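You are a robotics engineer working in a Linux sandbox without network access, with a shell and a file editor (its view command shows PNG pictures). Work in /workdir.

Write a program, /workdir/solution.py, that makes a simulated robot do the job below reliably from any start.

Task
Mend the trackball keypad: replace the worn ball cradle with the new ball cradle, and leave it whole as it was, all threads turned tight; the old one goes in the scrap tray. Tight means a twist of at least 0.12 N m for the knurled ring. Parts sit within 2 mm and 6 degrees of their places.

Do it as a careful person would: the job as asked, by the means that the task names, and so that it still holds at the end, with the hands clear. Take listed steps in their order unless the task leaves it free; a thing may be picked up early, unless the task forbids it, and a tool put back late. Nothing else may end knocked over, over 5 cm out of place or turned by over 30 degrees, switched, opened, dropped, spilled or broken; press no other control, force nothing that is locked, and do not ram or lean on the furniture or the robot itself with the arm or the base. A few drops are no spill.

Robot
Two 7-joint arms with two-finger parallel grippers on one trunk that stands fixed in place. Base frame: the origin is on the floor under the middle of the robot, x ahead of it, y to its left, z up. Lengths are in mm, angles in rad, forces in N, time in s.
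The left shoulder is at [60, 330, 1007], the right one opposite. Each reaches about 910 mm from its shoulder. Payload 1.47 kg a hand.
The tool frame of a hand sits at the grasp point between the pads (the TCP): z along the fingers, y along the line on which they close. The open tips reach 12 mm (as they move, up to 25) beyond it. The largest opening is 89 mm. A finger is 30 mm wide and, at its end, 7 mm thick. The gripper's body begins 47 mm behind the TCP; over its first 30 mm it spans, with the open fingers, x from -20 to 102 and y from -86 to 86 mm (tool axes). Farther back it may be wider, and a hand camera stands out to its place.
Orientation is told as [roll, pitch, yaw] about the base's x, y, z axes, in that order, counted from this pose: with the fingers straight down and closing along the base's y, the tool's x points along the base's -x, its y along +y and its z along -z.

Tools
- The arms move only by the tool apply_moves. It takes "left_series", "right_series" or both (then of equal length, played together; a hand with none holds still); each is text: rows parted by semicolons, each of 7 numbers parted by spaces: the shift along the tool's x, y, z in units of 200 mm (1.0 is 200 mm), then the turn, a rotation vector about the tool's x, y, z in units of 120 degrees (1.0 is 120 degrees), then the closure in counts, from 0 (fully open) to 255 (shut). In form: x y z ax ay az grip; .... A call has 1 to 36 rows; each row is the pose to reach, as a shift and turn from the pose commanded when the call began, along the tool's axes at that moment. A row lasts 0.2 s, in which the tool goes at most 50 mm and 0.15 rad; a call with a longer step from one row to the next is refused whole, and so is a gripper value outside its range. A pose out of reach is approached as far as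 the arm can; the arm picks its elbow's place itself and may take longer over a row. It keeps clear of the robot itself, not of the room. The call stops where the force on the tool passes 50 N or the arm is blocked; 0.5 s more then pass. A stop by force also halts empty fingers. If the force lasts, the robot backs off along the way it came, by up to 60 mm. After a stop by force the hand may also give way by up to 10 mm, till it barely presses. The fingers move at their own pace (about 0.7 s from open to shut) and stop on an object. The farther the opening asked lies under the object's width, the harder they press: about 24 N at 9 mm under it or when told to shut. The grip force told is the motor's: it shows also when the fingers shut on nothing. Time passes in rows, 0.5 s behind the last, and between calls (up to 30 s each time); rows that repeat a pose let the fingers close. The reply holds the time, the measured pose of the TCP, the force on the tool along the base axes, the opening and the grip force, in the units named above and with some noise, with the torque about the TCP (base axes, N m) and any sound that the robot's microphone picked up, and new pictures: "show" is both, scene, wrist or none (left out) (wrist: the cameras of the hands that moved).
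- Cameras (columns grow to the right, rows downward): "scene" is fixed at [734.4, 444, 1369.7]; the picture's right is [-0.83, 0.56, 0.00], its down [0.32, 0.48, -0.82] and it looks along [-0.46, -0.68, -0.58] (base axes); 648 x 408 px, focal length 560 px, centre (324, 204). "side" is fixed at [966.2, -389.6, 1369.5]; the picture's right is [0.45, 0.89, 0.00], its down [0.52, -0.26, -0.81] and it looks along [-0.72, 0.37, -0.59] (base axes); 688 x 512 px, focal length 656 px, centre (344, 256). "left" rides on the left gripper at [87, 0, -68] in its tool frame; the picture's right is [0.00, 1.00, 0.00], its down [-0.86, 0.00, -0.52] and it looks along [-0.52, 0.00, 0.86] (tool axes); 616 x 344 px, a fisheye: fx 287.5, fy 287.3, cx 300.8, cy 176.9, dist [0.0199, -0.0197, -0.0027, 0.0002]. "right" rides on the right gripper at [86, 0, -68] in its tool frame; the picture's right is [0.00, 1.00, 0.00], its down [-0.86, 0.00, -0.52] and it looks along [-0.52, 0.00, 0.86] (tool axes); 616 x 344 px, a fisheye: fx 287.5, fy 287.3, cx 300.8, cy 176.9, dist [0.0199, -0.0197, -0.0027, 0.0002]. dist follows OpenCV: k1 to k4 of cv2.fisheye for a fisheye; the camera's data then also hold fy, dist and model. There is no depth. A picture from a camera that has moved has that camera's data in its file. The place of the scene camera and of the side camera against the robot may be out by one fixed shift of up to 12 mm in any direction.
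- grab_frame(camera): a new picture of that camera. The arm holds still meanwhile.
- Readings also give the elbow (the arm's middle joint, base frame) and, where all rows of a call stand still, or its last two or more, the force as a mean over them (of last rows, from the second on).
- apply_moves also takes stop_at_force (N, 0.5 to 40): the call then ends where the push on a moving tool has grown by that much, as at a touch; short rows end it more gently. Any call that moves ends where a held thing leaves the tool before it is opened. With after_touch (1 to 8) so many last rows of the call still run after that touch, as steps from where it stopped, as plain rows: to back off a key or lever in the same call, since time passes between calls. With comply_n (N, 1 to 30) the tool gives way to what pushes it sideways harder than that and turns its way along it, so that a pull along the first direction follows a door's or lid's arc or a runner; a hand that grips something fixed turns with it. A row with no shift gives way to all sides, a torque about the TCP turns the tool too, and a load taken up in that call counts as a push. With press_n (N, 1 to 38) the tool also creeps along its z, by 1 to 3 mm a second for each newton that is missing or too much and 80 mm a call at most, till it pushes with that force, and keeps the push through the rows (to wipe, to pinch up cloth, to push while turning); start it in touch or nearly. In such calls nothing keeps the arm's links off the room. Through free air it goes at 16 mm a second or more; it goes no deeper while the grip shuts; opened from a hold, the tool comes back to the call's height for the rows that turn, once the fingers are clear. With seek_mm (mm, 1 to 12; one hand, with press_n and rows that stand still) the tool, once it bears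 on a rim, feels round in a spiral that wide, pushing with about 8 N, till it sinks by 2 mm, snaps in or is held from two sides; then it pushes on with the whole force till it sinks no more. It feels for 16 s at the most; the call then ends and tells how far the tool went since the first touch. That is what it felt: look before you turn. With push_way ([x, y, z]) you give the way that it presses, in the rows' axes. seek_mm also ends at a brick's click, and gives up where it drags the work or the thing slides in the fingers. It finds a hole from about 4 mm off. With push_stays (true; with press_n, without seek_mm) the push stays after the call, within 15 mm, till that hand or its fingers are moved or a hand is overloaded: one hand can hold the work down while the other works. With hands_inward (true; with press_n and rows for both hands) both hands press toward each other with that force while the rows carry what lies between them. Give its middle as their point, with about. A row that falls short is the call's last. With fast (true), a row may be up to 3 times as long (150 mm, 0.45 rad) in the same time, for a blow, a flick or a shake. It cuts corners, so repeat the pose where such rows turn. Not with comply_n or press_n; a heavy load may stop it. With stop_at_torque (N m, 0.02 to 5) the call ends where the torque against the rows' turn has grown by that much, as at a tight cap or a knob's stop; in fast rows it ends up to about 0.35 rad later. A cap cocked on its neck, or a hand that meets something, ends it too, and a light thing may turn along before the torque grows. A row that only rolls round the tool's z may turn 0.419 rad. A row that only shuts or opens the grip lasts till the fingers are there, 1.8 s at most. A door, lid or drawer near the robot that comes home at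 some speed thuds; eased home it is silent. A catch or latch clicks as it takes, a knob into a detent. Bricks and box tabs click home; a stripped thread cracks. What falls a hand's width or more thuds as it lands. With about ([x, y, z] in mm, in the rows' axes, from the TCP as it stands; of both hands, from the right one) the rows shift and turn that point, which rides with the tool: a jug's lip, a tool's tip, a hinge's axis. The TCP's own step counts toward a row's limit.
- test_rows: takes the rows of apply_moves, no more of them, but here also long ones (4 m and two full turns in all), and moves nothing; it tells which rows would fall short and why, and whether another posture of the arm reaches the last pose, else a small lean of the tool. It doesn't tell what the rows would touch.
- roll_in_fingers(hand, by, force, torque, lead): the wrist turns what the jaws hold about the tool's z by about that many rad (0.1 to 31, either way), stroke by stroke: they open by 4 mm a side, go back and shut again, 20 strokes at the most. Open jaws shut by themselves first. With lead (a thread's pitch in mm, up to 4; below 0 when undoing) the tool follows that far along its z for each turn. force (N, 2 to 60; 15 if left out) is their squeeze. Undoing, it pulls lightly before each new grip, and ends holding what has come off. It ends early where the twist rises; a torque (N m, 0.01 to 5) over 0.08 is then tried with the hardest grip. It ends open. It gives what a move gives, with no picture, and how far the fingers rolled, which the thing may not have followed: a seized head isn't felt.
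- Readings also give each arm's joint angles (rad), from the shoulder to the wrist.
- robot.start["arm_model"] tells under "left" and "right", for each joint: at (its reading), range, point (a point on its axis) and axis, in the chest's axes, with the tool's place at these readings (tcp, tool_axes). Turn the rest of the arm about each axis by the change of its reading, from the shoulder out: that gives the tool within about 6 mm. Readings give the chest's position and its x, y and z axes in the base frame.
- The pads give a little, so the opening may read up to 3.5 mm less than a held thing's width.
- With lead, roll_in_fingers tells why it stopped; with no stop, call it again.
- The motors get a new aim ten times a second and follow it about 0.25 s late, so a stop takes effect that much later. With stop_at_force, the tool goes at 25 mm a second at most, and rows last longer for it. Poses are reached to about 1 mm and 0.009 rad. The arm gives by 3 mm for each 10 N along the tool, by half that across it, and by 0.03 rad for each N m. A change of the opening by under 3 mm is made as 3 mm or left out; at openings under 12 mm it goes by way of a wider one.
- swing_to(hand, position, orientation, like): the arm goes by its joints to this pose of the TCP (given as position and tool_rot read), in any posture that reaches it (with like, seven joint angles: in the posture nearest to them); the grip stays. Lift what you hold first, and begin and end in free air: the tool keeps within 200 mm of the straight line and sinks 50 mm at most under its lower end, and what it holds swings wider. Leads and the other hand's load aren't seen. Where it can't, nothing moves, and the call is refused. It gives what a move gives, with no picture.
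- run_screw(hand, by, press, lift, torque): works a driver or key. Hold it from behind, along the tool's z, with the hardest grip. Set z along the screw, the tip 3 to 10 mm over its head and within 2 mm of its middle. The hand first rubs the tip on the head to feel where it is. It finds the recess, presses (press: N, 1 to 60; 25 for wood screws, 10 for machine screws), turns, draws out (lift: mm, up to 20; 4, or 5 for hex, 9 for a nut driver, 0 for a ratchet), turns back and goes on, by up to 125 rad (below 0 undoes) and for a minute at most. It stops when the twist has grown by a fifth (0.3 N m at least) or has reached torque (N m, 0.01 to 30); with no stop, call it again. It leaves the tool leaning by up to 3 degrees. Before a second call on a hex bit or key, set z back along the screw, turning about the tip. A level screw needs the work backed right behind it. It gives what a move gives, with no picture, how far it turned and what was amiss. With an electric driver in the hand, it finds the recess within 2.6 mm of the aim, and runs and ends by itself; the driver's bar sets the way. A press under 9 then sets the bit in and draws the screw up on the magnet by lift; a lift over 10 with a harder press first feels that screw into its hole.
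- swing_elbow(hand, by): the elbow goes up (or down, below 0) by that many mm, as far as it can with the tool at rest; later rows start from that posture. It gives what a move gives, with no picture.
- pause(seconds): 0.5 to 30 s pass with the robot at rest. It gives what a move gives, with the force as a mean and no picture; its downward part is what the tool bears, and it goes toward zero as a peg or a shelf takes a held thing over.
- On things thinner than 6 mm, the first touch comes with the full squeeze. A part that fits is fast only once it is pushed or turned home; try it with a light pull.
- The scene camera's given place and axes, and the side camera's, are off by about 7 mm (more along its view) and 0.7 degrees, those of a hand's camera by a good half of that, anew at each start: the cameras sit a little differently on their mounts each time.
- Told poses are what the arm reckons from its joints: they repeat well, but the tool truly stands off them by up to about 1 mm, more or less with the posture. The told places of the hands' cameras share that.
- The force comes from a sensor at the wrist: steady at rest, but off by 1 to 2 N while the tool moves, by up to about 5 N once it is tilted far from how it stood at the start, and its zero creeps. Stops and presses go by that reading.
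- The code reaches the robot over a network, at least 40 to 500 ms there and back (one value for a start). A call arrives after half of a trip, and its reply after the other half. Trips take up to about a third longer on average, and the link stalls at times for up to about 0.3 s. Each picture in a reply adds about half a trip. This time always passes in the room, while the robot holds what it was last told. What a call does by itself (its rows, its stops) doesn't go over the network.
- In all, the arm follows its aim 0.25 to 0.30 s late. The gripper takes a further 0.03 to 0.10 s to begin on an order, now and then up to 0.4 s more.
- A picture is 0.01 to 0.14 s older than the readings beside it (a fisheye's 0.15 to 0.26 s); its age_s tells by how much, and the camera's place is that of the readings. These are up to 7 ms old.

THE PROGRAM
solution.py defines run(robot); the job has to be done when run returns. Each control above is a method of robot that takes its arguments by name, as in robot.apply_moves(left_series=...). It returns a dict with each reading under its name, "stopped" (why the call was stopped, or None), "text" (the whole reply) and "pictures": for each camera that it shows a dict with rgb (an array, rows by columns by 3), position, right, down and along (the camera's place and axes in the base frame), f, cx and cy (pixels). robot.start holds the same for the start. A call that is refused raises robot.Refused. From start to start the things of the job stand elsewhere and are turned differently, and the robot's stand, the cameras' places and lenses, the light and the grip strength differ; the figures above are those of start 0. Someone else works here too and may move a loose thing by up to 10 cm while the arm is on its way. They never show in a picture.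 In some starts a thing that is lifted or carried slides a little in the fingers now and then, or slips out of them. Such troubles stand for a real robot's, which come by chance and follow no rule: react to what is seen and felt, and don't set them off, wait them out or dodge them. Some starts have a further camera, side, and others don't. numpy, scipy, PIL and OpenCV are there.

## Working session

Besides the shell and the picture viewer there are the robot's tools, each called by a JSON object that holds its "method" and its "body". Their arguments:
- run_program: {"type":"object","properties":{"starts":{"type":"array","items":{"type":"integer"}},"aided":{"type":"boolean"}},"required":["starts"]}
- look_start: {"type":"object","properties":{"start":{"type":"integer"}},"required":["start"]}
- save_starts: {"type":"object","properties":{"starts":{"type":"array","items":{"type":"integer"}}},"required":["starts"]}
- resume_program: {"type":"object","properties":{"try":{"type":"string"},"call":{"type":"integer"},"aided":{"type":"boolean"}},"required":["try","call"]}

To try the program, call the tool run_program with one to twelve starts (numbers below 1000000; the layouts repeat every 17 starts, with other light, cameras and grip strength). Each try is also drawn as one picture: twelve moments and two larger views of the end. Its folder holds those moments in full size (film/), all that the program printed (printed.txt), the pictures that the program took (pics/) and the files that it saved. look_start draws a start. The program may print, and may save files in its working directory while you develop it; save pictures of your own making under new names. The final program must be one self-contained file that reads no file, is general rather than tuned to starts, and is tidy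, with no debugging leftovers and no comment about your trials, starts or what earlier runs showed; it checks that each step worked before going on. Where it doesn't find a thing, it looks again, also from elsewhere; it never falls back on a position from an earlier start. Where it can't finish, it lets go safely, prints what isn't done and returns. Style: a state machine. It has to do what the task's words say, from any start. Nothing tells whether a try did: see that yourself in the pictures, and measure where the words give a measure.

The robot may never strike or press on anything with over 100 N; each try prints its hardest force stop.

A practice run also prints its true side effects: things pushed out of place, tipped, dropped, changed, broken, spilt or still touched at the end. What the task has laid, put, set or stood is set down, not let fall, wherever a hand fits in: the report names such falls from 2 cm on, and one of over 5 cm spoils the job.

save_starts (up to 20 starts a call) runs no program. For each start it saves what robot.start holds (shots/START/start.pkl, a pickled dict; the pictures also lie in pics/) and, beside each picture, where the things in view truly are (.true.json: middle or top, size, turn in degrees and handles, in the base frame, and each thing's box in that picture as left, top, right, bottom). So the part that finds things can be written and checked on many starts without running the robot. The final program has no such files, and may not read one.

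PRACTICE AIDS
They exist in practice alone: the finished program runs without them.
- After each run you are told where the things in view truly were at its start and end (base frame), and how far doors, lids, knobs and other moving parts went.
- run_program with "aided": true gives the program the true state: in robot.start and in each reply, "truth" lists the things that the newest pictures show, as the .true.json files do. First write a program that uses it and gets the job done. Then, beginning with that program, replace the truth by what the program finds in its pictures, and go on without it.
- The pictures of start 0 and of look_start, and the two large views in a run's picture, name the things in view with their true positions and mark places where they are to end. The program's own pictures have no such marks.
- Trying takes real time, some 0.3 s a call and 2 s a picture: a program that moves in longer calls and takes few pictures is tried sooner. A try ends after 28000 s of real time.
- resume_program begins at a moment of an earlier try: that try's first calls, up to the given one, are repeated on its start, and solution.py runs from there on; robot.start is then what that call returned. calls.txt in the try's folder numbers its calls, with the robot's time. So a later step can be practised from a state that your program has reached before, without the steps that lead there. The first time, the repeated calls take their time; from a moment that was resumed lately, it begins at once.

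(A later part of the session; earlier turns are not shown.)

```bash
cd /workdir && sed -n 1,400p src/4_job.py
```

```text
# ---------------------------------------------------------------------------------------------
# The job
# ---------------------------------------------------------------------------------------------

ASIDE, NECK = "a free spot on the bench", "the keypad's neck"
MENDED = (NEW_CRADLE, BALL, COLLAR, RING)
TRIES = 12                  # for each step

# Heights over the bench
CARRY = 42.0                # of a carried part's foot, at the least
TRAVEL = 76.0               # of empty fingertips
OVERVIEW = 210.0
PARKED = 300.0

# Offsets from the aim that are tried in turn when a part catches on a rim
PROBES = [np.zeros(3)] + [radius * np.array([np.cos(angle), np.sin(angle), 0])
                          for radius in (0.9, 1.7) for angle in np.radians([0, 180, 60, 240, 120, 300])]

# Leans of the hand as it takes and as it sets down a part that is to be turned onto its next face
TURN_OVER = np.radians([25, -62])

MAP_STEP = 4.0
MAP = grid((600, 0), 700, MAP_STEP)[:, 80:-90]      # the places on the map of the bare bench


class Repair:
    """The state machine. Each state is a method that returns the next one."""

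    def __init__(self, robot):
        self.robot = robot
        self.arms = [Arm(robot, "right"), Arm(robot, "left")]
        self.surveyed = self.scrapped = self.tight = False
        self.failures, self.fewest_left = 0, np.inf
        # What is known of the bench
        self.bench = BENCH_GUESS
        self.bare = np.zeros(MAP.shape[:2], bool)
        self.plates = {}                                # plate: (x, y, yaw)
        self.loose = {}                                 # part: where its foot was last known
        self.strays = {}                                # part: round where it has got away
        self.neck = None                                # the neck's axis, at the bench's height
        self.stack = [WORN_CRADLE, BALL, COLLAR, RING]  # what is on the neck
        self.ring_height = RING_TIGHT
        # The carry under way
        self.part = self.goal = self.place_yaw = self.lean = None
        self.hand_over = False                          # whether it's set aside for the other arm
        self.bad_yaws = []                              # at which the fingers didn't get at a stray

    def run(self):
        state = self.survey
        while state:
            try:
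                state = state()
            except (Trouble, self.robot.Refused) as trouble:
                print(f"{state.__name__}: {trouble}")
                self.failures += 1
                if state == self.give_up:
                    return
                state = self.recover if self.failures <= TRIES + 2 else self.give_up

    # States

    def survey(self):
        """Find all that the job needs, and feel the height of the bench."""
        for arm in self.arms:
            self.park(arm)
        for plate in (KEYPAD, SCRAP_TRAY, PARTS_DISH):
            self.search_plate(plate)
        self.search_part(NEW_CRADLE)
        self.switch_to(self.best_arm(self.neck))
        arm = self.arm
        spot = self.find_room(self.neck, [arm])
        arm.opening = 48.0
        self.travel(spot + TRAVEL * UP, attitude(arm.yaw_at(spot)))
        if arm.move(spot + 10 * UP, step=5, stop_at_force=3):
            arm.move(arm.aim + 4 * UP)
        if not arm.feel(-50):
            raise Trouble("the bench wasn't felt")
        self.bench = self.neck[2] = arm.point[2] - tip_excess(arm.width)
        self.surveyed = True
        return self.plan

    def plan(self):
        """Choose what comes next."""
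        steps = self.steps_left()
        if len(steps) < self.fewest_left and not self.strays:
            self.failures, self.fewest_left = 0, len(steps)
        if self.failures >= TRIES:
            return self.give_up
        if not self.surveyed:
            return self.survey
        self.hand_over = False
        if self.strays:
            self.part = list(self.strays)[-1]
            return self.rescue
        if not steps:
            return self.inspect if self.tight else self.tighten
        self.part, self.goal = steps[0]
        return self.unscrew if self.part is RING and RING in self.stack else self.fetch

    def unscrew(self):
        """Undo the ring stroke by stroke, till a light pull shows that it is free, and lift it off."""
        self.use(self.best_arm(self.neck))
        self.overview(self.neck)
        low, high = self.take_ring_station()
        arm, self.part, self.goal = self.arm, RING, ASIDE
        to_go = (RING.seat - self.ring_height) * 2 * np.pi / THREAD_PITCH + 1.5
        self.regrip_ring(low)
        if self.stroke(low, low + 0.4, turn_step=0.04, stop_at_torque=0.45):
            raise Trouble("the ring doesn't come loose")
        while to_go > -16:
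            unloaded = self.regrip_ring(low)[0]
            if self.stroke(low, high, stop_at_torque=0.15):
                raise Trouble("the ring turns stiffly")
            to_go -= high - low
            if to_go < 0:
                arm.hold(RING, self.neck + RING.seat * UP)
                if not arm.feel(4, force=3.5) and unloaded - arm.force[2] < 2.2:
                    self.lift_off(RING.entry - 2)
                    return self.set_down
                arm.release()
        raise Trouble("the ring doesn't come off")

    def fetch(self):
        """Look at the part and at where it is to go, then take it."""
        part = self.part
        source = self.neck if part in self.stack else self.loose[part]
        target = source if self.goal is ASIDE else self.neck if self.goal is NECK else self.plates[self.goal]
        arm = self.best_arm(source, target)
        if arm is None:
            arm, target, self.goal, self.hand_over = self.best_arm(source), source, ASIDE, True
        self.use(arm)
        if self.goal is ASIDE:
            self.overview(source)
        foot, view = self.sight_part(part)
        swing, place_swing, self.lean = self.choose_grip(part, foot, view, target)
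        self.place_yaw = arm.yaw_at(target, place_swing)
        if self.goal is NECK:
            self.sight_neck(place_swing)
        if self.goal is NECK or swing != SWING[0]:
            planned, foot = foot, self.sight_part(part, swing)[0]
            if gap(foot, planned) > 8 or gap(self.neck, target) > 8 and self.goal is NECK:
                raise Trouble("a thing has been moved")
        self.grasp(part, foot, arm.yaw_at(foot, swing))
        return self.insert if self.goal is NECK else self.set_down

    def set_down(self):
        """Carry the held part to a free spot or to its tray, and set it down by touch."""
        arm, part = self.arm, self.arm.part
        if self.goal is ASIDE:
            target = self.find_room(arm.foot, self.arms if self.hand_over else [arm], self.lean < 0)
            self.bare[gap(MAP, target) < 25] = False
            self.place_yaw = arm.side * np.pi / 2 if part in self.strays else arm.yaw_at(target)
            view = self.carry(target)
        else:
            target, view = self.carry_to_tray(self.goal)
        if part not in self.strays and arm.sight_in_hand(view):
            arm.mount[0] -= 0.7 * arm.foot_in_hand[1]       # the part truly is midway between the fingers
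        self.lower(target)
        if part in self.strays:
            self.doubt(part, target)
            return self.plan
        return self.verify

    def insert(self):
        """Carry the held part to the neck and feel it into its seat."""
        arm, part = self.arm, self.arm.part
        seat = self.neck + part.seat * UP
        view = self.carry(seat)
        if not view.shows_neck(self.neck):
            raise Trouble("the keypad has been moved")
        if not arm.sight_in_hand(view) and self.failures < TRIES / 2:
            raise Trouble(f"the {part.name} has slid in the fingers")
        hand, height = seat - arm.aim_axes @ arm.foot_in_hand, part.entry + 2
        if arm.move([at_height(hand, arm.aim[2]), hand + height * UP], step=3, stop_at_force=3):
            raise Trouble(f"the {part.name} met something over its seat")
        probes = list(PROBES)
        while probes:
            arm.move(hand + probes[0] + height * UP, step=1)
            if not arm.feel(-height - 3):
                raise Trouble(f"the seat of the {part.name} wasn't felt")
            left = arm.foot[2] - seat[2]
            if left < 1.6:
                arm.release()
                self.stack.append(part)
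                return self.verify
            if left > height - 3.5:
                probes.pop(0)
            height = left + 2
            arm.move(arm.aim + 2 * UP, step=1)
        raise Trouble(f"the {part.name} doesn't go into its seat")

    def verify(self):
        """See that the part has ended where it was put."""
        part = self.part
        if self.goal is NECK:
            seat = self.neck + part.seat * UP
            view = self.travel(at_height(self.arm.aim, self.bench + TRAVEL), self.arm.aim_axes, look=True)
            foot, sharpness = fit_upright(view, part.shown, seat, 6)
            if sharpness < 1.2 or gap(foot, seat) > 3.2:
                self.doubt(part, seat)
                raise Trouble(f"the {part.name} doesn't sit right")
        else:
            foot, view = self.sight_part(part)
            if self.goal is not ASIDE and not self.is_in(self.goal, foot, view):
                raise Trouble(f"the {part.name} isn't in the {self.goal.name}")
            self.scrapped |= self.goal is SCRAP_TRAY
        return self.plan

    def rescue(self):
        """Find out how a stray part lies. Unless it sits or stands well, take it up to put it right."""
        part = self.part
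        middle, axis, view = self.examine(part)
        foot, tilt = middle - axis * part.height / 2, np.degrees(np.arccos(axis[2]))
        if tilt < 7 and self.is_seated(part, foot):
            self.stack.append(part)
        elif tilt < 7 and self.stands_free(part, foot, view):
            self.loose[part] = at_height(foot, self.support(foot[None])[0])
        else:
            self.failures += 1
            arm, point, yaw, self.lean = self.choose_rescue(part, middle, axis, view)
            self.switch_to(arm)
            self.bad_yaws.append(yaw)
            self.reach_down(part, point, yaw)
            arm.squeeze(part, leeway=8)
            arm.hold(part, foot, axis)
            self.lift_off(25)
            self.bad_yaws, self.hand_over = [], arm is not self.arms[0]
            self.lean = max(np.radians(40 - tilt), TURN_OVER[1]) if tilt > 48 and not self.hand_over else 0.0
            return self.put_away
        del self.strays[part]
        return self.plan

    def put_away(self):
        """Choose where a part can wait that is in the hand out of turn."""
        arm, dish = self.arm, at_height(self.plates[PARTS_DISH], self.bench + TRAVEL)
        self.goal, lean = self.refuge(arm.part), arm.lean_for((dish, arm.yaw_at(dish)))
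        if self.goal is PARTS_DISH and lean is None:
            self.goal, self.hand_over = ASIDE, True
        elif self.goal is PARTS_DISH:
            self.place_yaw, self.lean = arm.yaw_at(dish), lean
        return self.set_down

    def tighten(self):
        """Run the ring down its thread, then creep on till the wrist reads the twist aimed at."""
        self.use(self.best_arm(self.neck))
        low, high = self.take_ring_station()
        arm = self.arm
        for _ in range(round(24 / (high - low))):
            self.regrip_ring(high)
            if self.stroke(high, low, turn_step=0.1, stop_at_torque=0.1):
                break
        else:
            raise Trouble("the ring doesn't get tight")
        rest, twists = self.regrip_ring(high)[1], [0.0]
        for yaw in np.arange(high - 0.03, max(high - 0.8, low), -0.03):
            arm.move(arm.aim, attitude(yaw, self.lean))
            twists.append(arm.twist - rest)
            if np.mean(twists[-3:]) >= AIM_TWIST or twists[-1] > 1.5 * AIM_TWIST:
                break
        arm.release()
        if twists[-1] < TIGHT_TWIST:
            raise Trouble("the ring doesn't hold its twist")
        self.sight_neck()
        if self.ring_height > RING_TIGHT + 1.6:
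            print("The ring is tight before it is down, so it comes off again.")
            self.failures += 1
            return self.unscrew
        print(f"The ring is tight at {twists[-1]:.2f} N m.")
        self.tight, self.failures = True, 0
        return self.plan

    def inspect(self):
        """See that the worn cradle is still in the scrap tray, and take the hands away."""
        self.part = WORN_CRADLE
        self.use(self.best_arm(self.loose[WORN_CRADLE]))
        if not self.is_in(SCRAP_TRAY, *self.sight_part(WORN_CRADLE)):
            self.scrapped = False
            raise Trouble("the worn cradle has left the scrap tray")
        self.park(self.arm)
        print("The keypad is mended, and the worn cradle is in the scrap tray.")
        return None

    def recover(self):
        """Get back to an empty, raised hand. A held part is laid aside, to be taken afresh."""
        arm, part = self.arm, self.part
        if arm.part and arm.part not in self.stack:
            self.lean = np.clip(self.lean, 0, LEANS[-1])
            return self.put_away
        if arm.opening < arm.width - 3:
            arm.release()
        if part and part not in self.stack and (part not in self.loose or self.failures % 3 == 0):
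            self.doubt(part, self.loose.get(part, self.strays.get(part, arm.point)))
        self.rise(arm)
        if self.failures % 4 == 0:
            self.park(arm)
        return self.plan

    def give_up(self):
        """Tell what isn't done, let go on whatever is under the hand, and take it away."""
        for part, goal in self.steps_left():
            print(f"Not done: the {part.name} to {getattr(goal, 'name', goal)}.")
        print("Not done: the last look at the scrap tray." if self.tight else "Not done: tightening the ring.")
        if self.arm.part:
            self.arm.move(at_height(self.arm.aim, self.bench), step=2, stop_at_force=2)
        self.arm.release()
        self.park(self.arm)
        return None

    # What is known of the bench

    def steps_left(self):
        """The carries that are still to do, as (part, goal)."""
        kept = len(self.stack) if NEW_CRADLE in self.stack else 0
        steps = [(part, self.refuge(part)) for part in self.stack[kept:][::-1] if part is not WORN_CRADLE]
        steps += [] if self.scrapped else [(WORN_CRADLE, SCRAP_TRAY)]
        return steps + [(part, NECK) for part in MENDED[kept:]]

    def doubt(self, part, place):
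        """Forget how a part lies: it is to be looked for round this place."""
        if part in self.stack:
            self.stack.remove(part)
        self.loose.pop(part, None)
        self.strays[part] = at_height(place, self.bench)

    def note_plate(self, plate, place):
        if place is not None:
            self.plates[plate] = place
            if plate is KEYPAD:
                self.neck = at_height(place[:2] + turned(NECK_AT, place[2]), self.bench)
        return place is not None

    def on_plate(self, plate, places):
        """Places in a plate's own axes, and how far they are beyond its edge."""
        place = self.plates[plate]
        own = turned(places[..., :2] - place[:2], -place[2])
        return own, np.max(np.abs(own) - plate.half, axis=-1)

    def support(self, places):
        """Height of the bench, tray or keypad at these places."""
        heights = np.zeros(places.shape[:-1])
        for plate in self.plates:
            own, beyond = self.on_plate(plate, places)
            heights[beyond < 0] = plate.rim
            heights[beyond < -TRAY_WALL] = plate.floor
            if plate is KEYPAD:
                heights[on_keys(own)] = KEYS[2]
        return self.bench + heights

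    def tops(self, places):
        """Height of all that is known to stand at these places."""
        heights = self.support(places)
        stack_top = max([NECK_TOP] + [part.seat + part.height for part in self.stack])
        heights[gap(places, self.neck) < NECK_RADIUS] = self.bench + stack_top
        for part, foot in self.loose.items():
            heights[gap(places, foot) < part.radius] = foot[2] + part.height
        return heights

    @staticmethod
    def refuge(part):
        """Where a part can wait: the ball would roll off the bench."""
        return PARTS_DISH if part is BALL else ASIDE

    def is_in(self, tray, foot, view):
        self.note_plate(tray, find_plate(view, tray, foot, 60, self.bench))
        return self.on_plate(tray, foot)[1] < -15

    def is_seated(self, part, foot):
        """Whether an upright part with its foot here sits on the stack as the next one should."""
        level = MENDED.index(part) if part in MENDED else 0
        lowest = RING_TIGHT if part is RING else part.seat
        return (level == len(self.stack) and gap(foot, self.neck) < 2.5
                and lowest - 2 < foot[2] - self.bench < part.seat + 2)

    def stands_free(self, part, foot, view):
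        """Whether an upright part with its foot here can wait there, and be taken in the plain way."""
        if part is BALL and not self.is_in(PARTS_DISH, foot, view):
            return False
        rest = self.support(foot[None])[0]
        yaws = self.arm.yaw_at(foot, np.linspace(*SWING, 6))
        return (abs(foot[2] - rest) < 3 and rest < self.bench + 5
                and min(self.crowding(part, at_height(foot, rest), yaw, view) for yaw in yaws) < 0.5)

    def free_spot(self, near, arms, leaning):
        """The nearest bare spot with room for a part and the fingers that these arms reach, or None.
        It lies in line with the keypad and the trays: off the bench's edge and off what stands behind.
        A hand that leans far over to the right needs room there too, and must not come over the neck."""
        places = with_height(MAP, self.bench)
        room = cv2.distanceTransform(np.pad(np.uint8(self.bare), 1), cv2.DIST_L2, 5)[1:-1, 1:-1] * MAP_STEP
        for part, foot in self.loose.items():
            room = np.minimum(room, gap(MAP, foot) - part.radius)
        depths = [place[0] for place in (self.neck, *self.plates.values())]
        good = (room > 36) & (gap(MAP, self.neck) > 95)
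        good &= (MAP[..., 0] > min(depths) - 30) & (MAP[..., 0] < max(depths) + 10)
        for arm in arms:
            good &= arm.reaches(places + (TRAVEL + 10) * UP, STRAIGHT_DOWN)
        cost = gap(MAP, near) + 6 * np.maximum(62 - room, 0) + 30 * np.maximum(46 - room, 0)
        if leaning:
            good &= (MAP[..., 1] < self.neck[1]) | (MAP[..., 0] < self.neck[0] - 125)
            cost += 3 * np.maximum(50 - np.roll(room, round(75 / MAP_STEP), axis=0), 0)
```

```bash
cd /workdir && sed -n 400,770p src/4_job.py
```

```text
            cost += 3 * np.maximum(50 - np.roll(room, round(75 / MAP_STEP), axis=0), 0)
        return places[np.unravel_index(np.argmin(np.where(good, cost, np.inf)), cost.shape)] if good.any() else None

    def find_room(self, near, arms, leaning=False):
        """A free spot, looked for over more of the bench if the map shows none."""
        views = self.sweep(near)
        while (spot := self.free_spot(near, arms, leaning)) is None:
            if next(views, None) is None:
                raise Trouble("there is no free spot on the bench")
        return spot

    # Choosing arms and grips

    def best_arm(self, *places):
        """The arm that works best at all these places, or None if no arm reaches them all."""
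        costs = {}
        for arm in self.arms:
            lean = arm.lean_for(*[(at_height(place, self.bench + TRAVEL + 5), arm.yaw_at(place, 0.5))
                                  for place in places])
            if lean is not None:
                costs[arm] = lean + 0.12 * (arm is not self.arms[0]) + 0.05 * (arm is not self.arm)
        if not costs and len(places) == 1:
            raise Trouble("a thing lies out of reach")
        return min(costs, key=costs.get, default=None)

    def switch_to(self, arm):
        if arm is not self.arm:
            self.park(self.arm)
            self.arm = arm

    def use(self, arm):
        """Go on with this arm, its camera calibrated and the other arm out of its way."""
        self.switch_to(arm)
        if not arm.calibrated:
            self.calibrate_camera()

    def choose_grip(self, part, foot, view, target):
        """Swing at the grasp, swing at the target and lean, so that the fingers have room at both
        and the new cradle's bearings end as the worn one's were."""
        arm, choices = self.arm, []
        bearings = bearing_angle(view, foot) if part is NEW_CRADLE and self.goal is NECK else None
        swings = np.arange(SWING[0], SWING[1] + 0.01, 0.05)
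        place_yaws = arm.yaw_at(target, swings)
        for swing in swings:
            yaw, place_costs = arm.yaw_at(foot, swing), swings.copy()
            if bearings is not None:
                place_costs += 20 * np.abs(wrap(bearings + place_yaws - yaw - self.plates[KEYPAD][2], 2 * np.pi / 3))
            if self.goal in self.plates:
                place_costs += 3 * np.abs(wrap(place_yaws + np.pi / 2 - self.plates[self.goal][2], np.pi))
            best = np.argmin(place_costs)
            lean = arm.lean_for((at_height(foot, self.bench + TRAVEL), yaw),
                                (at_height(target, self.bench + TRAVEL), place_yaws[best]))
            if lean is not None:
                cost = swing + place_costs[best] + 4 * lean + 0.5 * self.crowding(part, foot, yaw, view)
                choices.append((cost, swing, swings[best], lean))
        if not choices:
            raise Trouble(f"no grip on the {part.name} reaches its goal")
        return min(choices)[1:]

    def choose_rescue(self, part, middle, axis, view):
        """Arm, point, yaw and lean for a grip across a part's level diameter, however the part lies."""
        choices = []
        for arm, swing, along in product(self.arms, np.arange(SWING[0], 2.3, 0.1), (0, -8, 8)):
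            yaw = arm.yaw_at(middle, swing)
            least = arm.lean_for((at_height(middle, self.bench + TRAVEL), yaw))
            for lean in [] if least is None else [least] + [TURN_OVER[0]] * int(axis[2] < -0.7):
                axes = attitude(yaw, lean)
                point = middle + along * unit(at_height(axes[:, 0], 0)) + (part.grip - part.height / 2) * UP
                hand = hand_underside(part) @ axes.T
                point[2] += max(np.max(self.tops(point + hand) + 2 - (point + hand)[:, 2]), 0)
                shallow = max(point[2] - middle[2] - 0.25 * part.height * abs(axis[2]) + 4, 0)
                cost = (12 * (axis @ axes[:, 1]) ** 2 + 0.06 * shallow ** 2 + 0.03 * abs(along) + 0.2 * swing
                        + 0.3 * self.clutter(middle + hand[hand[:, 2] < 12], view) + (arm is not self.arms[0])
                        + (-2 if lean == TURN_OVER[0] else 3 * lean)
                        + sum(2 * np.exp(-(wrap(yaw - bad, np.pi) / 0.3) ** 2) for bad in self.bad_yaws))
                choices.append((cost, arm, point, yaw, lean))
        if not choices:
            raise Trouble(f"the {part.name} lies out of reach")
        return min(choices, key=lambda choice: choice[0])[1:]

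    def clutter(self, places, view):
        """At how many of these places something unknown is seen on the bench."""
        pixels = view.pixels(with_height(places[:, :2], self.bench)[None])
        return np.sum(view.sample((1 - view.mask("wood")) * view.clear, pixels) * (self.tops(places) <= self.bench))

    def crowding(self, part, foot, yaw, view):
        """How much stands where the open fingers come down round a part."""
        if part in self.stack:
            return 0.0
        pads = np.array([(x, side * (part.radius + y)) for x in (-16, 0, 16) for y in (3, 9, 16) for side in (-1, 1)])
        places = foot[:2] + turned(pads, yaw)
        return np.sum(self.tops(places) > foot[2] + part.grip - 1.5) + 0.2 * self.clutter(places, view)

    # Looking

    def close_up(self, place, height=TRAVEL, swing=SWING[0]):
        """A view from over a place, or from as near to that as the arm reaches."""
        arm, point = self.arm, at_height(place, self.bench + height)
        inward, yaw = unit(at_height(arm.shoulder - point, 0)), arm.yaw_at(point, swing)
        while arm.lean_for((point, yaw)) is None:
            point = point + 10 * inward
        if not arm.part:
            arm.opening = max(arm.opening, 66.0)
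        return self.travel(point, attitude(yaw, arm.lean_for((point, yaw))), look=True)

    def overview(self, place, short_by=70):
        """A view from high up, on the robot's side of a place. It renews the map of the bare bench."""
        depth = place[0] if self.neck is None else min(place[0], self.neck[0])
        view = self.close_up((max(depth - short_by, 330), place[1]), OVERVIEW)
        pixels = view.pixels(with_height(MAP, self.bench))
        seen = (view.sample(view.clear, pixels) > 0.99) & (gap(MAP, view.eye) < 400)
        self.bare[seen] = view.sample(view.mask("wood"), pixels)[seen] > 0.4
        return view

    def sweep(self, around):
        """Overviews of more and more of the bench, starting at a place."""
        for short_by in (70, -20):
            for shift in (0, 150, -150, 320, -320):
                place = np.array([around[0], np.clip(around[1] + shift, -520, 520)])
                if self.arm.side * place[1] < -250 and not self.arm.part:
                    self.switch_to(self.arms[self.arm is self.arms[0]])
                if self.arm.side * place[1] >= -250:
                    yield self.overview(place, short_by)

    def search_plate(self, plate):
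        for view in self.sweep(self.plates.get(plate, self.plates.get(KEYPAD, (450, -50)))):
            place = find_plate(view, plate, view.eye + [200, 0, 0], 240, self.bench)
            if self.note_plate(plate, place):
                return
        raise Trouble(f"the {plate.name} isn't to be seen")

    def search_part(self, part):
        for view in self.sweep(self.loose.get(part, self.neck)):
            foot = find_part(view, part, view.eye + [130, 0, 0], 200, self.support)
            if foot is not None:
                self.loose[part] = foot
                return
        raise Trouble(f"the {part.name} isn't to be seen")

    def sight_keypad(self, swing=SWING[0]):
        """A close view of the neck, taken again if the keypad isn't where it was."""
        for _ in range(4):
            expected = self.neck
            view = self.close_up(expected, swing=swing)
            if not self.note_plate(KEYPAD, find_plate(view, KEYPAD, self.plates[KEYPAD], 120, self.bench)):
                self.search_plate(KEYPAD)
            elif gap(self.neck, expected) < 20:
                return view
        raise Trouble("the keypad isn't where it was seen")

    def sight_neck(self, swing=SWING[0]):
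        """Measure the neck's axis by what stands on it. Returns the view."""
        view = self.sight_keypad(swing)
        neck, self.ring_height, sharpness = fit_stack(view, self.stack, self.neck)
        ball_gone = BALL in self.stack and view.share([BALL.colour], BALL.faces[1:], neck + BALL.seat * UP)[0] < 0.3
        if sharpness < 1.2 or ball_gone:
            if self.stack and self.failures and not self.arm.part:
                self.doubt(self.stack[-1], self.neck)
            raise Trouble("the neck doesn't look as it should")
        self.plates[KEYPAD][:2] += (neck - self.neck)[:2]
        self.neck = neck
        return view

    def sight_part(self, part, swing=SWING[0]):
        """The part's foot, measured from close over it, and that view."""
        if part in self.stack:
            view = self.sight_neck(swing)
            return self.neck + part.seat * UP, view
        for _ in range(4):
            expected = self.loose[part]
            view = self.close_up(expected, max(expected[2] - self.bench + part.height + 22, 50), swing)
            foot = find_part(view, part, expected, 130, self.support)
            if foot is None:
                self.search_part(part)
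            else:
                self.loose[part] = foot
                if gap(foot, expected) < 8:
                    return foot, view
        raise Trouble(f"the {part.name} isn't where it was seen")

    def leads(self, part):
        """Places where a stray part may be: where it got away, then wherever an overview hints at it."""
        tried = [self.strays[part]]
        yield tried[0]
        for view in self.sweep(tried[0]):
            for middle in blobs([view], part, view.eye + [130, 0, 0], 220, self.support, 4):
                if gap(tried[1:] or [[0, 0]], middle).min() > 40 and fit_pose([view], part, middle)[0] > 1.6:
                    tried.append(middle)
                    yield middle

    def examine(self, part):
        """The middle and the axis of a stray part, from views all round it, and one of these."""
        for place in self.leads(part):
            for _ in range(2):
                station = np.array([min(place[0], self.neck[0] + 40), place[1]])
                self.use(self.best_arm(station))
                views = [self.close_up(station, 110, swing) for swing in (1.65, 0.95, SWING[0])]
                found = find_stray(views, part, place, 90, self.support)
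                if found is None:
                    break
                offset, place = gap(found[0], place), found[0]
                if offset < 45:
                    self.strays[part] = place
                    self.follow_neighbours(views[-1], place)
                    return *found, views[-1]
        raise Trouble(f"the {part.name} isn't to be seen")

    def follow_neighbours(self, view, place):
        """Note where the loose parts round a place are now: a falling one may have pushed them."""
        for part, foot in self.loose.items():
            seen = find_part(view, part, foot, 40, self.support) if gap(foot, place) < 110 else None
            self.loose[part] = foot if seen is None else seen

    def calibrate_camera(self):
        """Find the camera's true mount from views of the neck with the hand turned and shifted."""
        self.sight_keypad()
        stations = (((0, 0), TRAVEL, SWING[0]), ((0, 0), TRAVEL, 0.9), ((0, 0), TRAVEL, SWING[1]),
                    ((-30, 0), 170, SWING[1]), ((-30, 60), 170, SWING[0]), ((-30, -60), 170, SWING[0]),
                    ((0, 0), TRAVEL + 25, SWING[0]))
        views = [self.close_up(self.neck[:2] + shift, height, swing) for shift, height, swing in stations]
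        mount, neck, misfit = calibrate(views, stack_edges(self.stack, self.ring_height), self.neck)
        if misfit > 2.0:
            raise Trouble("the views of the keypad don't agree")
        self.arm.mount, self.arm.calibrated, self.neck = mount, True, neck

    # Handling

    def rise(self, arm):
        if arm.aim[2] < self.bench + TRAVEL - 3:
            arm.move(at_height(arm.aim, self.bench + TRAVEL), step=15)

    def travel(self, point, axes, look=False):
        """Take the hand to a pose, up and over what stands on the bench."""
        arm = self.arm
        if gap(arm.aim, point) > 8 or np.abs(axes - arm.aim_axes).max() > 0.1:
            self.rise(arm)
        floor = self.bench + TRAVEL
        points = [at_height(arm.aim, max(arm.aim[2], min(point[2], floor))),
                  at_height(point, max(point[2], min(arm.aim[2], floor))), point]
        if self.neck is not None and point[0] > self.neck[0] + 50 and gap(arm.aim, point) > 20:
            # Tall things may stand behind the keypad, so the hand goes there slowly and by touch.
            arm.move(np.array([self.neck[0], point[1], max(arm.aim[2], floor)]), axes)
            if arm.move([at_height(point, floor), point], step=5, stop_at_force=3.5):
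                arm.move(arm.aim - [60, 0, 0], step=10)
                raise Trouble("the hand met something behind the keypad")
            points = point
        return arm.look(points, axes) if look else arm.move(points, axes)

    def park(self, arm):
        self.rise(arm)
        point = np.array([310.0, arm.side * 470.0, self.bench + PARKED])
        over = np.array([min(arm.aim[0] - 60, 420), 0.7 * arm.aim[1] + 0.3 * point[1],
                         max(arm.aim[2], self.bench + OVERVIEW)])
        if gap(arm.aim, point) > 20:
            arm.move([over, point], attitude(arm.yaw_at(point)))
        arm.unwind()

    def grip_point(self, part, foot):
        """Where the hand goes to hold a part, with the fingers' lowest corner clear of its support."""
        return foot + (part.grip + tip_excess(part.held) + 12 * np.sin(self.lean)) * UP

    def reach_down(self, part, point, yaw):
        """Bring the open fingers down round a part, till the hand is at this point."""
        arm = self.arm
        arm.opening = part.held + 13
        self.travel(at_height(point, max(self.tops(point[None])[0] + 10, arm.aim[2])), attitude(yaw, self.lean))
        if arm.move(point, step=4, stop_at_force=3):
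            raise Trouble(f"the fingers met something beside the {part.name}")

    def grasp(self, part, foot, yaw):
        self.reach_down(part, self.grip_point(part, foot), yaw)
        self.arm.squeeze(part)
        self.arm.hold(part, foot)
        self.lift_off(part.entry + 2 if part in self.stack else 5)

    def lift_off(self, by):
        """Draw the held part straight up out of its place, and leave it there if it sticks."""
        arm, part = self.arm, self.arm.part
        if part in self.stack:
            self.stack.remove(part)
        self.loose.pop(part, None)
        if arm.move(arm.aim + by * UP, step=2, stop_at_force=7):
            arm.release()
            raise Trouble(f"the {part.name} sticks")

    def carry_height(self, place):
        """A height for the carried part's foot at which it and the fingers clear all that is known."""
        reach = self.arm.part.radius + 32
        places = grid(place, reach, 4)
        return max(self.bench + CARRY, self.tops(places[gap(places, place) < reach]).max() + 6)

    def carry(self, target):
        """Carry the held part low over the bench to above a target. Returns the view from there."""
        arm, axes = self.arm, attitude(self.place_yaw, self.lean)
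        hang = at_height(arm.hang(axes), min(arm.hang(axes)[2], arm.hang(arm.aim_axes)[2]))
        start = arm.aim + hang
        arm.move(arm.aim + max(self.carry_height(start) - start[2], 0) * UP, step=5)
        line = np.linspace(start, target, int(gap(start, target) / 10) + 2)
        return arm.look([at_height(place, self.carry_height(place)) - hang for place in line], axes, step=12)

    def carry_to_tray(self, tray):
        """Carry the held part to over a tray's middle, wherever that is now. Returns it and the view."""
        for _ in range(4):
            expected = self.plates[tray]
            view = self.carry(at_height(expected, self.bench))
            if not self.note_plate(tray, find_plate(view, tray, expected, 130, self.bench)):
                self.search_plate(tray)
            elif gap(self.plates[tray], expected) < 15:
                return at_height(self.plates[tray], self.bench + tray.floor), view
        raise Trouble(f"the {tray.name} isn't where it was seen")

    def lower(self, target):
        """Set the held part down by touch."""
        arm, part = self.arm, self.arm.part
        hand = target - arm.hang(arm.aim_axes)
        arm.move(at_height(hand, arm.aim[2]), step=10)
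        touched = arm.move(hand + 6 * UP, step=3, stop_at_force=3) or arm.feel(-16)
        if not touched or arm.point[2] > hand[2] + 11:
            raise Trouble(f"the {part.name} doesn't come down as it should")
        self.loose[part] = at_height(arm.foot, target[2])
        arm.release()

    # Turning the ring

    def take_ring_station(self):
        """Measure the neck and bring the open fingers down round the ring. Returns their span of yaw."""
        arm = self.arm
        self.sight_neck()
        choices = []
        for swing in np.linspace(SWING[1], 0.75, 5):
            span = sorted(arm.yaw_at(self.neck, np.array([SWING[0], swing])))
            lean = arm.lean_for(*[(self.neck + TRAVEL * UP, yaw) for yaw in span])
            if lean is not None:
                choices.append((5 * lean - swing, lean, span))
        if not choices:
            raise Trouble("the ring lies out of reach")
        _, self.lean, span = min(choices)
        self.reach_down(RING, self.grip_point(RING, self.neck + RING.seat * UP), arm.yaw_at(self.neck))
        return span

    def regrip_ring(self, yaw):
        """Take the ring afresh at this yaw. Returns the upward force and the twist read while open."""
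        arm = self.arm
        if arm.opening < RING.held:
            arm.release()
        arm.move(self.grip_point(RING, self.neck + RING.seat * UP), attitude(yaw, self.lean))
        unloaded = arm.force[2], arm.twist
        arm.squeeze(RING)
        self.feel_neck()
        return unloaded

    def stroke(self, first, last, **manner):
        """Turn the gripped ring from one yaw to another, following its thread. Returns whether it stalled."""
        arm = self.arm
        point = at_height(self.neck, arm.aim[2] + (last - first) * THREAD_PITCH / (2 * np.pi))
        stalled = arm.move(point, attitude(last, self.lean), **manner)
        self.feel_neck()
        return stalled

    def feel_neck(self):
        """Correct the neck's place by the shut fingers, which have its axis midway between them."""
        arm = self.arm
        across = at_height(arm.axes[:, 1], 0)
        self.neck = self.neck + across * (across @ (arm.point + GIVE * arm.force - self.neck))


def run(robot):
    Repair(robot).run()
```

```bash
cd /workdir && cat src/dev.py; cat ex/drop.py; cat lib.py; cat t26.py; cat ev.sh lg.sh; ls runs
```

```text
# ---- development wrapper (not part of the final program) ----
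import pickle, time as _time, traceback
_F=open('log.txt','w'); _P=[]; _T={}; _S={'state':'','n':0}
def _log(*a): print(*a,file=_F,flush=True)
def _fmt(x):
    if isinstance(x,(Part,Plate)): return x.name
    if isinstance(x,np.ndarray): return str(np.round(x,2).tolist()) if x.size<9 else '..'
    if isinstance(x,(float,np.floating)): return '%.2f'%x
    if isinstance(x,(tuple,list)): return '..' if x and isinstance(x[0],(Arc,View)) else '('+' '.join(map(_fmt,x))+')'
    if x is None or isinstance(x,(bool,int,str,np.bool_)): return str(x)
    return getattr(x,'__name__','.')
def _wrap(owner,name,state=False):
    f=owner[name] if isinstance(owner,dict) else getattr(owner,name)
    def g(*a,**k):
        if state:
            _S['state']=name; st=a[0].part
            _log('==',name,st.name if st else '',a[0].arm.name,'call',_S['n'],'t',a[0].arm.reading['time'])
        try: r=f(*a,**k)
        except Trouble as e:
            if state: _log('!! TROUBLE',e,'call',_S['n']); 'aim' in str(e) and _log('   TEXT',_S['text'].replace('\n',' | '))
            raise
        if not state: _log('  ',name,' '.join(_fmt(x) for x in a if not isinstance(x,(View,Repair,Arm))),'->',_fmt(r))
        return r
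    g.__name__=name
    if isinstance(owner,dict): owner[name]=g
    else: setattr(owner,name,g)
for _n in 'survey rescue unscrew fetch set_down insert verify tighten inspect recover give_up'.split(): _wrap(Repair,_n,True)
for _n in _DEVWRAP: 
    for _o in (Repair,Arm,globals()):
        if (_n in _o if isinstance(_o,dict) else hasattr(_o,_n)): _wrap(_o,_n); break
_fn=Repair.feel_neck
def _feel(self): _fn(self); _log('   neck',_fmt(self.neck))
Repair.feel_neck=_feel
_sih=Arm.sight_in_hand
def _sight(self,view):
    a=self.foot_in_hand.copy(); r=_sih(self,view); _log('   INHAND',self.part.name,_fmt(self.foot_in_hand-a),'tilt',round(np.degrees(np.arccos(min(1,(self.axes@self.axis_in_hand)[2]))),1),'' if r else 'SLID'); return r
Arm.sight_in_hand=_sight
_av=Arm.view
def _view(self,picture):
    v=_av(self,picture)
    _P.append(dict(picture,cam=self.name,tag='%s%d'%(_S['state'],_S['n']),mount=self.mount.copy(),screens=v.screens,point=self.point,axes=self.axes,part=self.part and self.part.name,foot=self.foot if self.part else None,truth=dict(_T)))
    _log('   pic',len(_P)-1); return v
Arm.view=_view
class _Rec:
    def __init__(s,r): s.r=r; s.start=r.start; s.Refused=r.Refused; s.note(r.start)
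    def note(s,r):
        for x in r.get('truth') or []:
            n=x['name']
            if n in('trackball keypad','ball cradle','worn ball cradle','tracking ball','ball collar','knurled ring','scrap tray','parts dish'):
                v=(x['centre'],x['yaw'],x['tilt'])
                if _T.get(n)!=v: _T[n]=v; _log('      TRUE',n,*v)
    def __getattr__(s,n):
        def f(**k):
            r=getattr(s.r,n)(**k); _S['n']+=1; s.note(r)
            h='left' if 'left_series' in k else 'right'
            if h+'_position' in r:
                _log('      #',_S['n'],h[0],r[h+'_position'],r[h+'_tool_rot'],'F',r[h+'_contact_force'],'Tz',r[h+'_wrist_torque'][2],'w',r[h+'_gripper_width'],'J',np.round(r[h+'_joint angles'],2).tolist(),(r['stopped'] or '').replace('the force on the tool changed by as much as was asked','F').replace(' (right hand)','').replace('; the commanded pose now lies','|').split('|')[0][:200],[l for l in r['text'].split('\n') if 'sound' in l or 'heard' in l] or '')
            _S['text']=r.get('text','')
            return r
        return f
_run=run
def run(robot):
    try: _run(_Rec(robot))
    except Exception: _log(traceback.format_exc()); raise
    finally: pickle.dump(_P,open('pics.pkl','wb'))

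# fault injection (dev): let go of the part at a random row of a carry
_rng=None; _dropped=set()
_carry=Repair.carry
def _carry2(self,target):
    global _rng
    if _rng is None: _rng=np.random.default_rng([_SEED,int(abs(self.robot.start['right_position'][0])*10)])
    key=(self.arm.part.name,NEW_CRADLE in self.stack)
    if key in _dropped or self.strays or not _WANT(*key): return _carry(self,target)
    _dropped.add(key)
    arm=self.arm; start,axes=arm.foot,attitude(self.place_yaw,self.lean)
    arm.move(arm.aim + max(self.carry_height(start) - start[2], 0) * UP, step=5)
    line=np.linspace(start,target,int(gap(start,target)/10)+2)
    feet=np.array([at_height(p,self.carry_height(p)) for p in line])
    k=_AT(len(feet))
    a0=arm.aim_axes; ax=lambda s:a0@Rotation.from_rotvec(s*turn_between(a0,axes)).as_matrix()
    poses=[(f-ax(i/len(feet))@arm.foot_in_hand,ax(i/len(feet))) for i,f in enumerate(feet)]
    o=arm.aim-TIPS*a0[:,2]; rows=[]
    for i,(p,a) in enumerate(poses[:k+2][-36:]+[poses[:k+2][-1]]*2):
        w=arm.opening if i<k-1 else arm.part.held+4
        rows.append(' '.join('%.5f'%x for x in (*((p-TIPS*a[:,2]-o)@a0/200),*(turn_between(a0,a)/np.radians(120))))+' %d'%round(255*(1-w/89)))
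    arm.reading=self.robot.apply_moves(**{arm.name+'_series':';'.join(rows[:36])},show='wrist')
    arm.adopt_reading(1.0); part=arm.part; arm.part=None; arm.opening=part.held+4
    arm.move(arm.aim,settle=2,show=True)
    t=_T[part.name.replace('new ','')]
    print('DROP',part.name[-6:],'%d/%d'%(k,len(feet)),'z',t[0][2],'tilt',t[2],'off',round(gap(t[0],arm.point)),'neck',round(gap(t[0],self.neck)))
    _log('DROP',part.name,t)
    raise Trouble('dropped')
Repair.carry=_carry2
_SEED=1
_WANT=lambda p,g: p!='tracking ball'
_AT=lambda n:int(_rng.integers(1,n))
from sol import *
import pickle
from mont import mont
def load(run): return pickle.load(open(f'runs/{run}/pics.pkl','rb'))
def mk(p,mount=None): return View(p,p['mount'] if mount is None else mount,p['screens'])
def crop(v,centre,half=60,sc=4,draw=(),label=''):
    u,w=v.pixels(np.array(centre,float)).round().astype(int)
    im=np.ascontiguousarray(np.uint8(np.clip(v.balanced*1.15,0,1)*255)[:,:,::-1])
    im=cv2.resize(cv2.getRectSubPix(im,(2*half+1,2*half+1),(float(u),float(w))),None,fx=sc,fy=sc,interpolation=cv2.INTER_CUBIC)
    for pts in draw:
        for q in v.pixels(pts).reshape(-1,2):
            cv2.circle(im,tuple(np.int32(((q-[u,w]+half+.5)*sc-.5)*16)),14,(0,255,0),-1,cv2.LINE_AA,4)
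    cv2.putText(im,str(label),(3,12),0,.45,(0,255,255),1);return im
def save(ims,cols): cv2.imwrite('v/a.png',mont(ims,cols))
np.set_printoptions(precision=2,suppress=True,linewidth=170)
from lib import *
import time,sys
NP={'knurled ring':RING,'ball collar':COLLAR,'ball cradle':NEW_CRADLE,'worn ball cradle':WORN_CRADLE,'tracking ball':BALL}
def supp(T):
    j=Repair.__new__(Repair); j.bench=800.; j.plates={}
    for n,pl in (('trackball keypad',KEYPAD),('parts dish',PARTS_DISH),('scrap tray',SCRAP_TRAY)):
        if n in T: j.plates[pl]=np.r_[T[n][0][:2],np.radians(T[n][1])]
    return j.support
def test(run,idx,n,show=True):
    P=load(run); vs=[mk(P[i]) for i in idx]; T=P[idx[-1]]['truth']; part=NP[n]; t0=time.time(); out=[]
    for m in blobs(vs,part,P[idx[0]]['point'],90,supp(T),3):
        s,mid,ax=fit_pose(vs,part,m)
        if gap(mid,T[n][0])<10:
            s2=climb(lambda x:np.mean([v.pose_score(part,x[None,:3],unit(-ax+np.r_[x[3:],0])[None],2) for v in vs]),np.r_[mid,0,0],[.5,.5,.5,.03,.03])[1]
            out.append('OK %.2f (flip %.2f) err %s tilt %.0f/%d'%(s,s2,(mid-T[n][0]).round(1),np.degrees(np.arccos(ax[2])),T[n][2]))
        else: out.append('%.2f@%s'%(s,mid.round().astype(int)))
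    print(run[4:],idx[0],n[-6:],'|',' ; '.join(out),'%.0fs'%(time.time()-t0),flush=True)
if __name__=='__main__':
    if sys.argv[1]=='a':
        for r in ('018_start16','018_start11','018_start2'):
            N=len(load(r))
            for k in (6,3): test(r,range(N-k,N-k+3),'knurled ring')
            test(r,range(N-6,N-3),'ball collar'); test(r,range(N-6,N-3),'tracking ball')
    else:
        for i,n in ((21,'knurled ring'),(35,'ball collar'),(43,'ball collar'),(51,'ball collar'),(58,'ball cradle'),(66,'ball cradle'),(74,'ball cradle')):
            for k in (0,3): test('019_start2',range(i+k,i+k+3),n)
#!/bin/bash
# ev.sh RUNPREFIX : troubles, slides and insertion attempts of each run
for d in runs/$1*; do r=$(basename $d); echo "## $r"; grep -E '!!|SLID|Traceback|Error|sound|heard' $d/log.txt | sed 's/^ *//' | cut -c1-150; python3 - $r <<'P'
import re,sys
st=None;n=0;out=[]
for l in open(f'runs/{sys.argv[1]}/log.txt'):
    if l.startswith('=='):
        if st: out.append('%s:%d'%(st,n))
        m=re.match(r'== insert .*?(\w+) (right|left)',l);st=m and m[1]+('(L)' if m[2]=='left' else '');n=0
    elif st and 'stopped' in l: n+=1
print('   inserts',' '.join(out))
P
done
#!/bin/bash
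# lg.sh RUN [from-call to-call] : short log, or full log between calls
if [ -z "$2" ]; then grep -E '^(==|!!)|Traceback|Error|sound|heard' runs/$1/log.txt | cut -c1-110; else
awk -v a=$2 -v b=$3 '/^      # /{n=$2} n>=a&&n<=b' runs/$1/log.txt | sed 's/^ *//; s/, /,/g' | cut -c1-190; fi
002_start0
003_start0
004_start0
005_start0
006_start0
007_start0
008_start0
009_start0
010_start0
011_start0
011_start1
011_start2
011_start4
012_start0
012_start14
012_start4
013_start1
013_start14
013_start15
013_start3
013_start6
013_start9
014_start10
014_start2
014_start5
014_start6
014_start7
014_start8
015_start11
015_start12
015_start13
015_start16
016_start13
016_start16
017_start13
018_start11
018_start13
018_start16
018_start2
019_start2
020_start13
020_start16
```

```bash
cd /workdir && ls shots shots/0 shots/0/* | head -50; cat summ.py; python3 summ.py 0 6 13 2>&1 | head -70
```

```text
shots/0/start.pkl

shots:
0
1
10
11
12
13
14
15
16
2
3
4
5
6
7
8
9

shots/0:
pics
start.pkl

shots/0/pics:
000_left.json
000_left.png
000_left.true.json
000_right.json
000_right.png
000_right.true.json
000_scene.json
000_scene.png
000_scene.true.json
000_side.json
000_side.png
000_side.true.json
import json,glob,pickle,sys
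for s in map(int,sys.argv[1:]):
    th={}
    for f in glob.glob(f'shots/{s}/pics/*.true.json'):
        for t in json.load(open(f))['things']:
            th.setdefault(t['name'],t).setdefault('cams',[])
            th[t['name']]['cams'].append(f.split('_')[-1][:2])
    d=pickle.load(open(f'shots/{s}/start.pkl','rb'))
    print('==',s,list(d['pictures']),d['left_position'],d['left_tool_rot'],d['right_position'],d['right_tool_rot'],d['chest position'], d['pictures']['scene']['position'])
    for n,t in th.items():
        print('   ',n,t.get('centre',t.get('top')),t.get('size'),t.get('yaw'),''.join(sorted(set(t['cams']))))
== 0 ['scene', 'right', 'left', 'side'] [487.6, 88.8, 1048.0] [0.002, 0.0, 0.0] [356.5, -294.8, 1089.9] [0.0, 0.0, 0.0] [-0.1, 0.1, 1007.1] [ 734.4  444.  1369.7]
    trackball keypad [493.0, -129.0, 814.0] [190.0, 100.0, 28.0] -102.0 leriscsi
    ball cradle [619.0, -103.0, 808.0] [38.0, 38.0, 16.0] -157.0 leriscsi
    tracking ball [468.0, -185.0, 844.0] [34.0, 34.0, 34.0] -102.0 leriscsi
    ball collar [468.0, -185.0, 838.0] [46.0, 46.0, 25.0] -102.0 leriscsi
    knurled ring [468.0, -185.0, 825.0] [55.0, 55.0, 14.0] -102.0 leriscsi
    scrap tray inside [485.0, 55.0, 804.0] [74.0, 64.0] -90.0 leriscsi
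    scrap tray [485.0, 55.0, 809.0] [85.0, 75.0, 18.0] -90.0 leriscsi
    electric screwdriver [545.0, 157.0, 808.0] [160.0, 17.0, 17.0] -10.0 leriscsi
    water jug [550.0, 340.0, 884.0] [140.0, 95.0, 168.0] 90.0 leriscsi
    switch opener lever [751.0, -140.0, 1016.0] None None leriscsi
    parts dish [580.0, -295.0, 809.0] [85.0, 75.0, 18.0] -90.0 leriscsi
    dummy spring [485.0, -495.0, 814.0] [15.0, 14.0, 28.0] -90.0 leriscsi
    rechargeable battery [770.0, 107.0, 811.0] [14.0, 50.0, 14.0] -90.0 leriscsi
    battery tray [770.0, 70.0, 810.0] [130.0, 80.0, 20.0] -90.0 leriscsi
== 6 ['scene', 'right', 'left', 'side'] [397.8, 236.9, 1068.1] [0.0, -0.001, 0.002] [425.8, -180.8, 1082.5] [0.0, 0.0, 0.0] [-0.0, -0.1, 1006.8] [ 657.  -456.2 1508.1]
    trackball keypad [582.0, 71.0, 814.0] [190.0, 100.0, 28.0] -85.0 leriscsi
    ball cradle [580.0, -172.0, 808.0] [38.0, 38.0, 16.0] -165.0 leriscsi
    tracking ball [576.0, 10.0, 844.0] [34.0, 34.0, 34.0] -85.0 leriscsi
    ball collar [576.0, 10.0, 838.0] [46.0, 46.0, 25.0] -85.0 leriscsi
    knurled ring [576.0, 10.0, 825.0] [55.0, 55.0, 14.0] -85.0 leriscsi
    scrap tray inside [585.0, 255.0, 804.0] [74.0, 64.0] -90.0 leriscsi
    scrap tray [585.0, 255.0, 809.0] [85.0, 75.0, 18.0] -90.0 leriscsi
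    dummy spring [585.0, -295.0, 814.0] [15.0, 14.0, 28.0] -90.0 leriscsi
    electric screwdriver [645.0, 357.0, 808.0] [160.0, 17.0, 17.0] -10.0 leriscsi
    giant switch housing [585.0, -375.0, 812.0] [55.0, 55.0, 24.0] -87.0 leriscsi
    parts dish [680.0, -95.0, 809.0] [85.0, 75.0, 18.0] -90.0 leriscsi
    contact leaf [685.0, -331.0, 819.0] [26.0, 5.0, 30.0] -90.0 leriscsi
    slotted holder [685.0, -355.0, 806.0] [90.0, 32.0, 13.0] -90.0 leriscsi
    light module [685.0, -381.0, 819.0] [18.0, 7.0, 30.0] -90.0 leriscsi
    water jug [650.0, 540.0, 884.0] [140.0, 95.0, 168.0] 90.0 leriscsi
== 13 ['scene', 'right', 'left', 'side'] [383.9, 76.0, 1071.3] [0.002, 0.0, -0.002] [427.3, -320.3, 1057.2] [0.0, 0.0, 0.002] [-0.1, 0.1, 1007.1] [ 895.1 -580.4 1850.9]
    trackball keypad [580.0, -59.0, 814.0] [190.0, 100.0, 28.0] -89.0 leriscsi
    ball cradle [603.0, -215.0, 808.0] [38.0, 38.0, 16.0] -175.0 leriscsi
    tracking ball [570.0, -120.0, 844.0] [34.0, 34.0, 34.0] -89.0 leriscsi
    ball collar [570.0, -120.0, 838.0] [46.0, 46.0, 25.0] -89.0 leriscsi
    knurled ring [570.0, -120.0, 825.0] [55.0, 55.0, 14.0] -89.0 leriscsi
    scrap tray inside [585.0, 105.0, 804.0] [74.0, 64.0] -90.0 leriscsi
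    dummy spring [585.0, -445.0, 814.0] [15.0, 14.0, 28.0] -90.0 leriscsi
    scrap tray [585.0, 105.0, 809.0] [85.0, 75.0, 18.0] -90.0 leriscsi
    giant switch housing [585.0, -525.0, 812.0] [55.0, 55.0, 24.0] -87.0 leriscsi
    parts dish [680.0, -245.0, 809.0] [85.0, 75.0, 18.0] -90.0 leriscsi
    electric screwdriver [645.0, 207.0, 808.0] [160.0, 17.0, 17.0] -10.0 leriscsi
    contact leaf [685.0, -481.0, 819.0] [26.0, 5.0, 30.0] -90.0 leriscsi
    slotted holder [685.0, -505.0, 806.0] [90.0, 32.0, 13.0] -90.0 leriscsi
    light module [685.0, -531.0, 819.0] [18.0, 7.0, 30.0] -90.0 leriscsi
```

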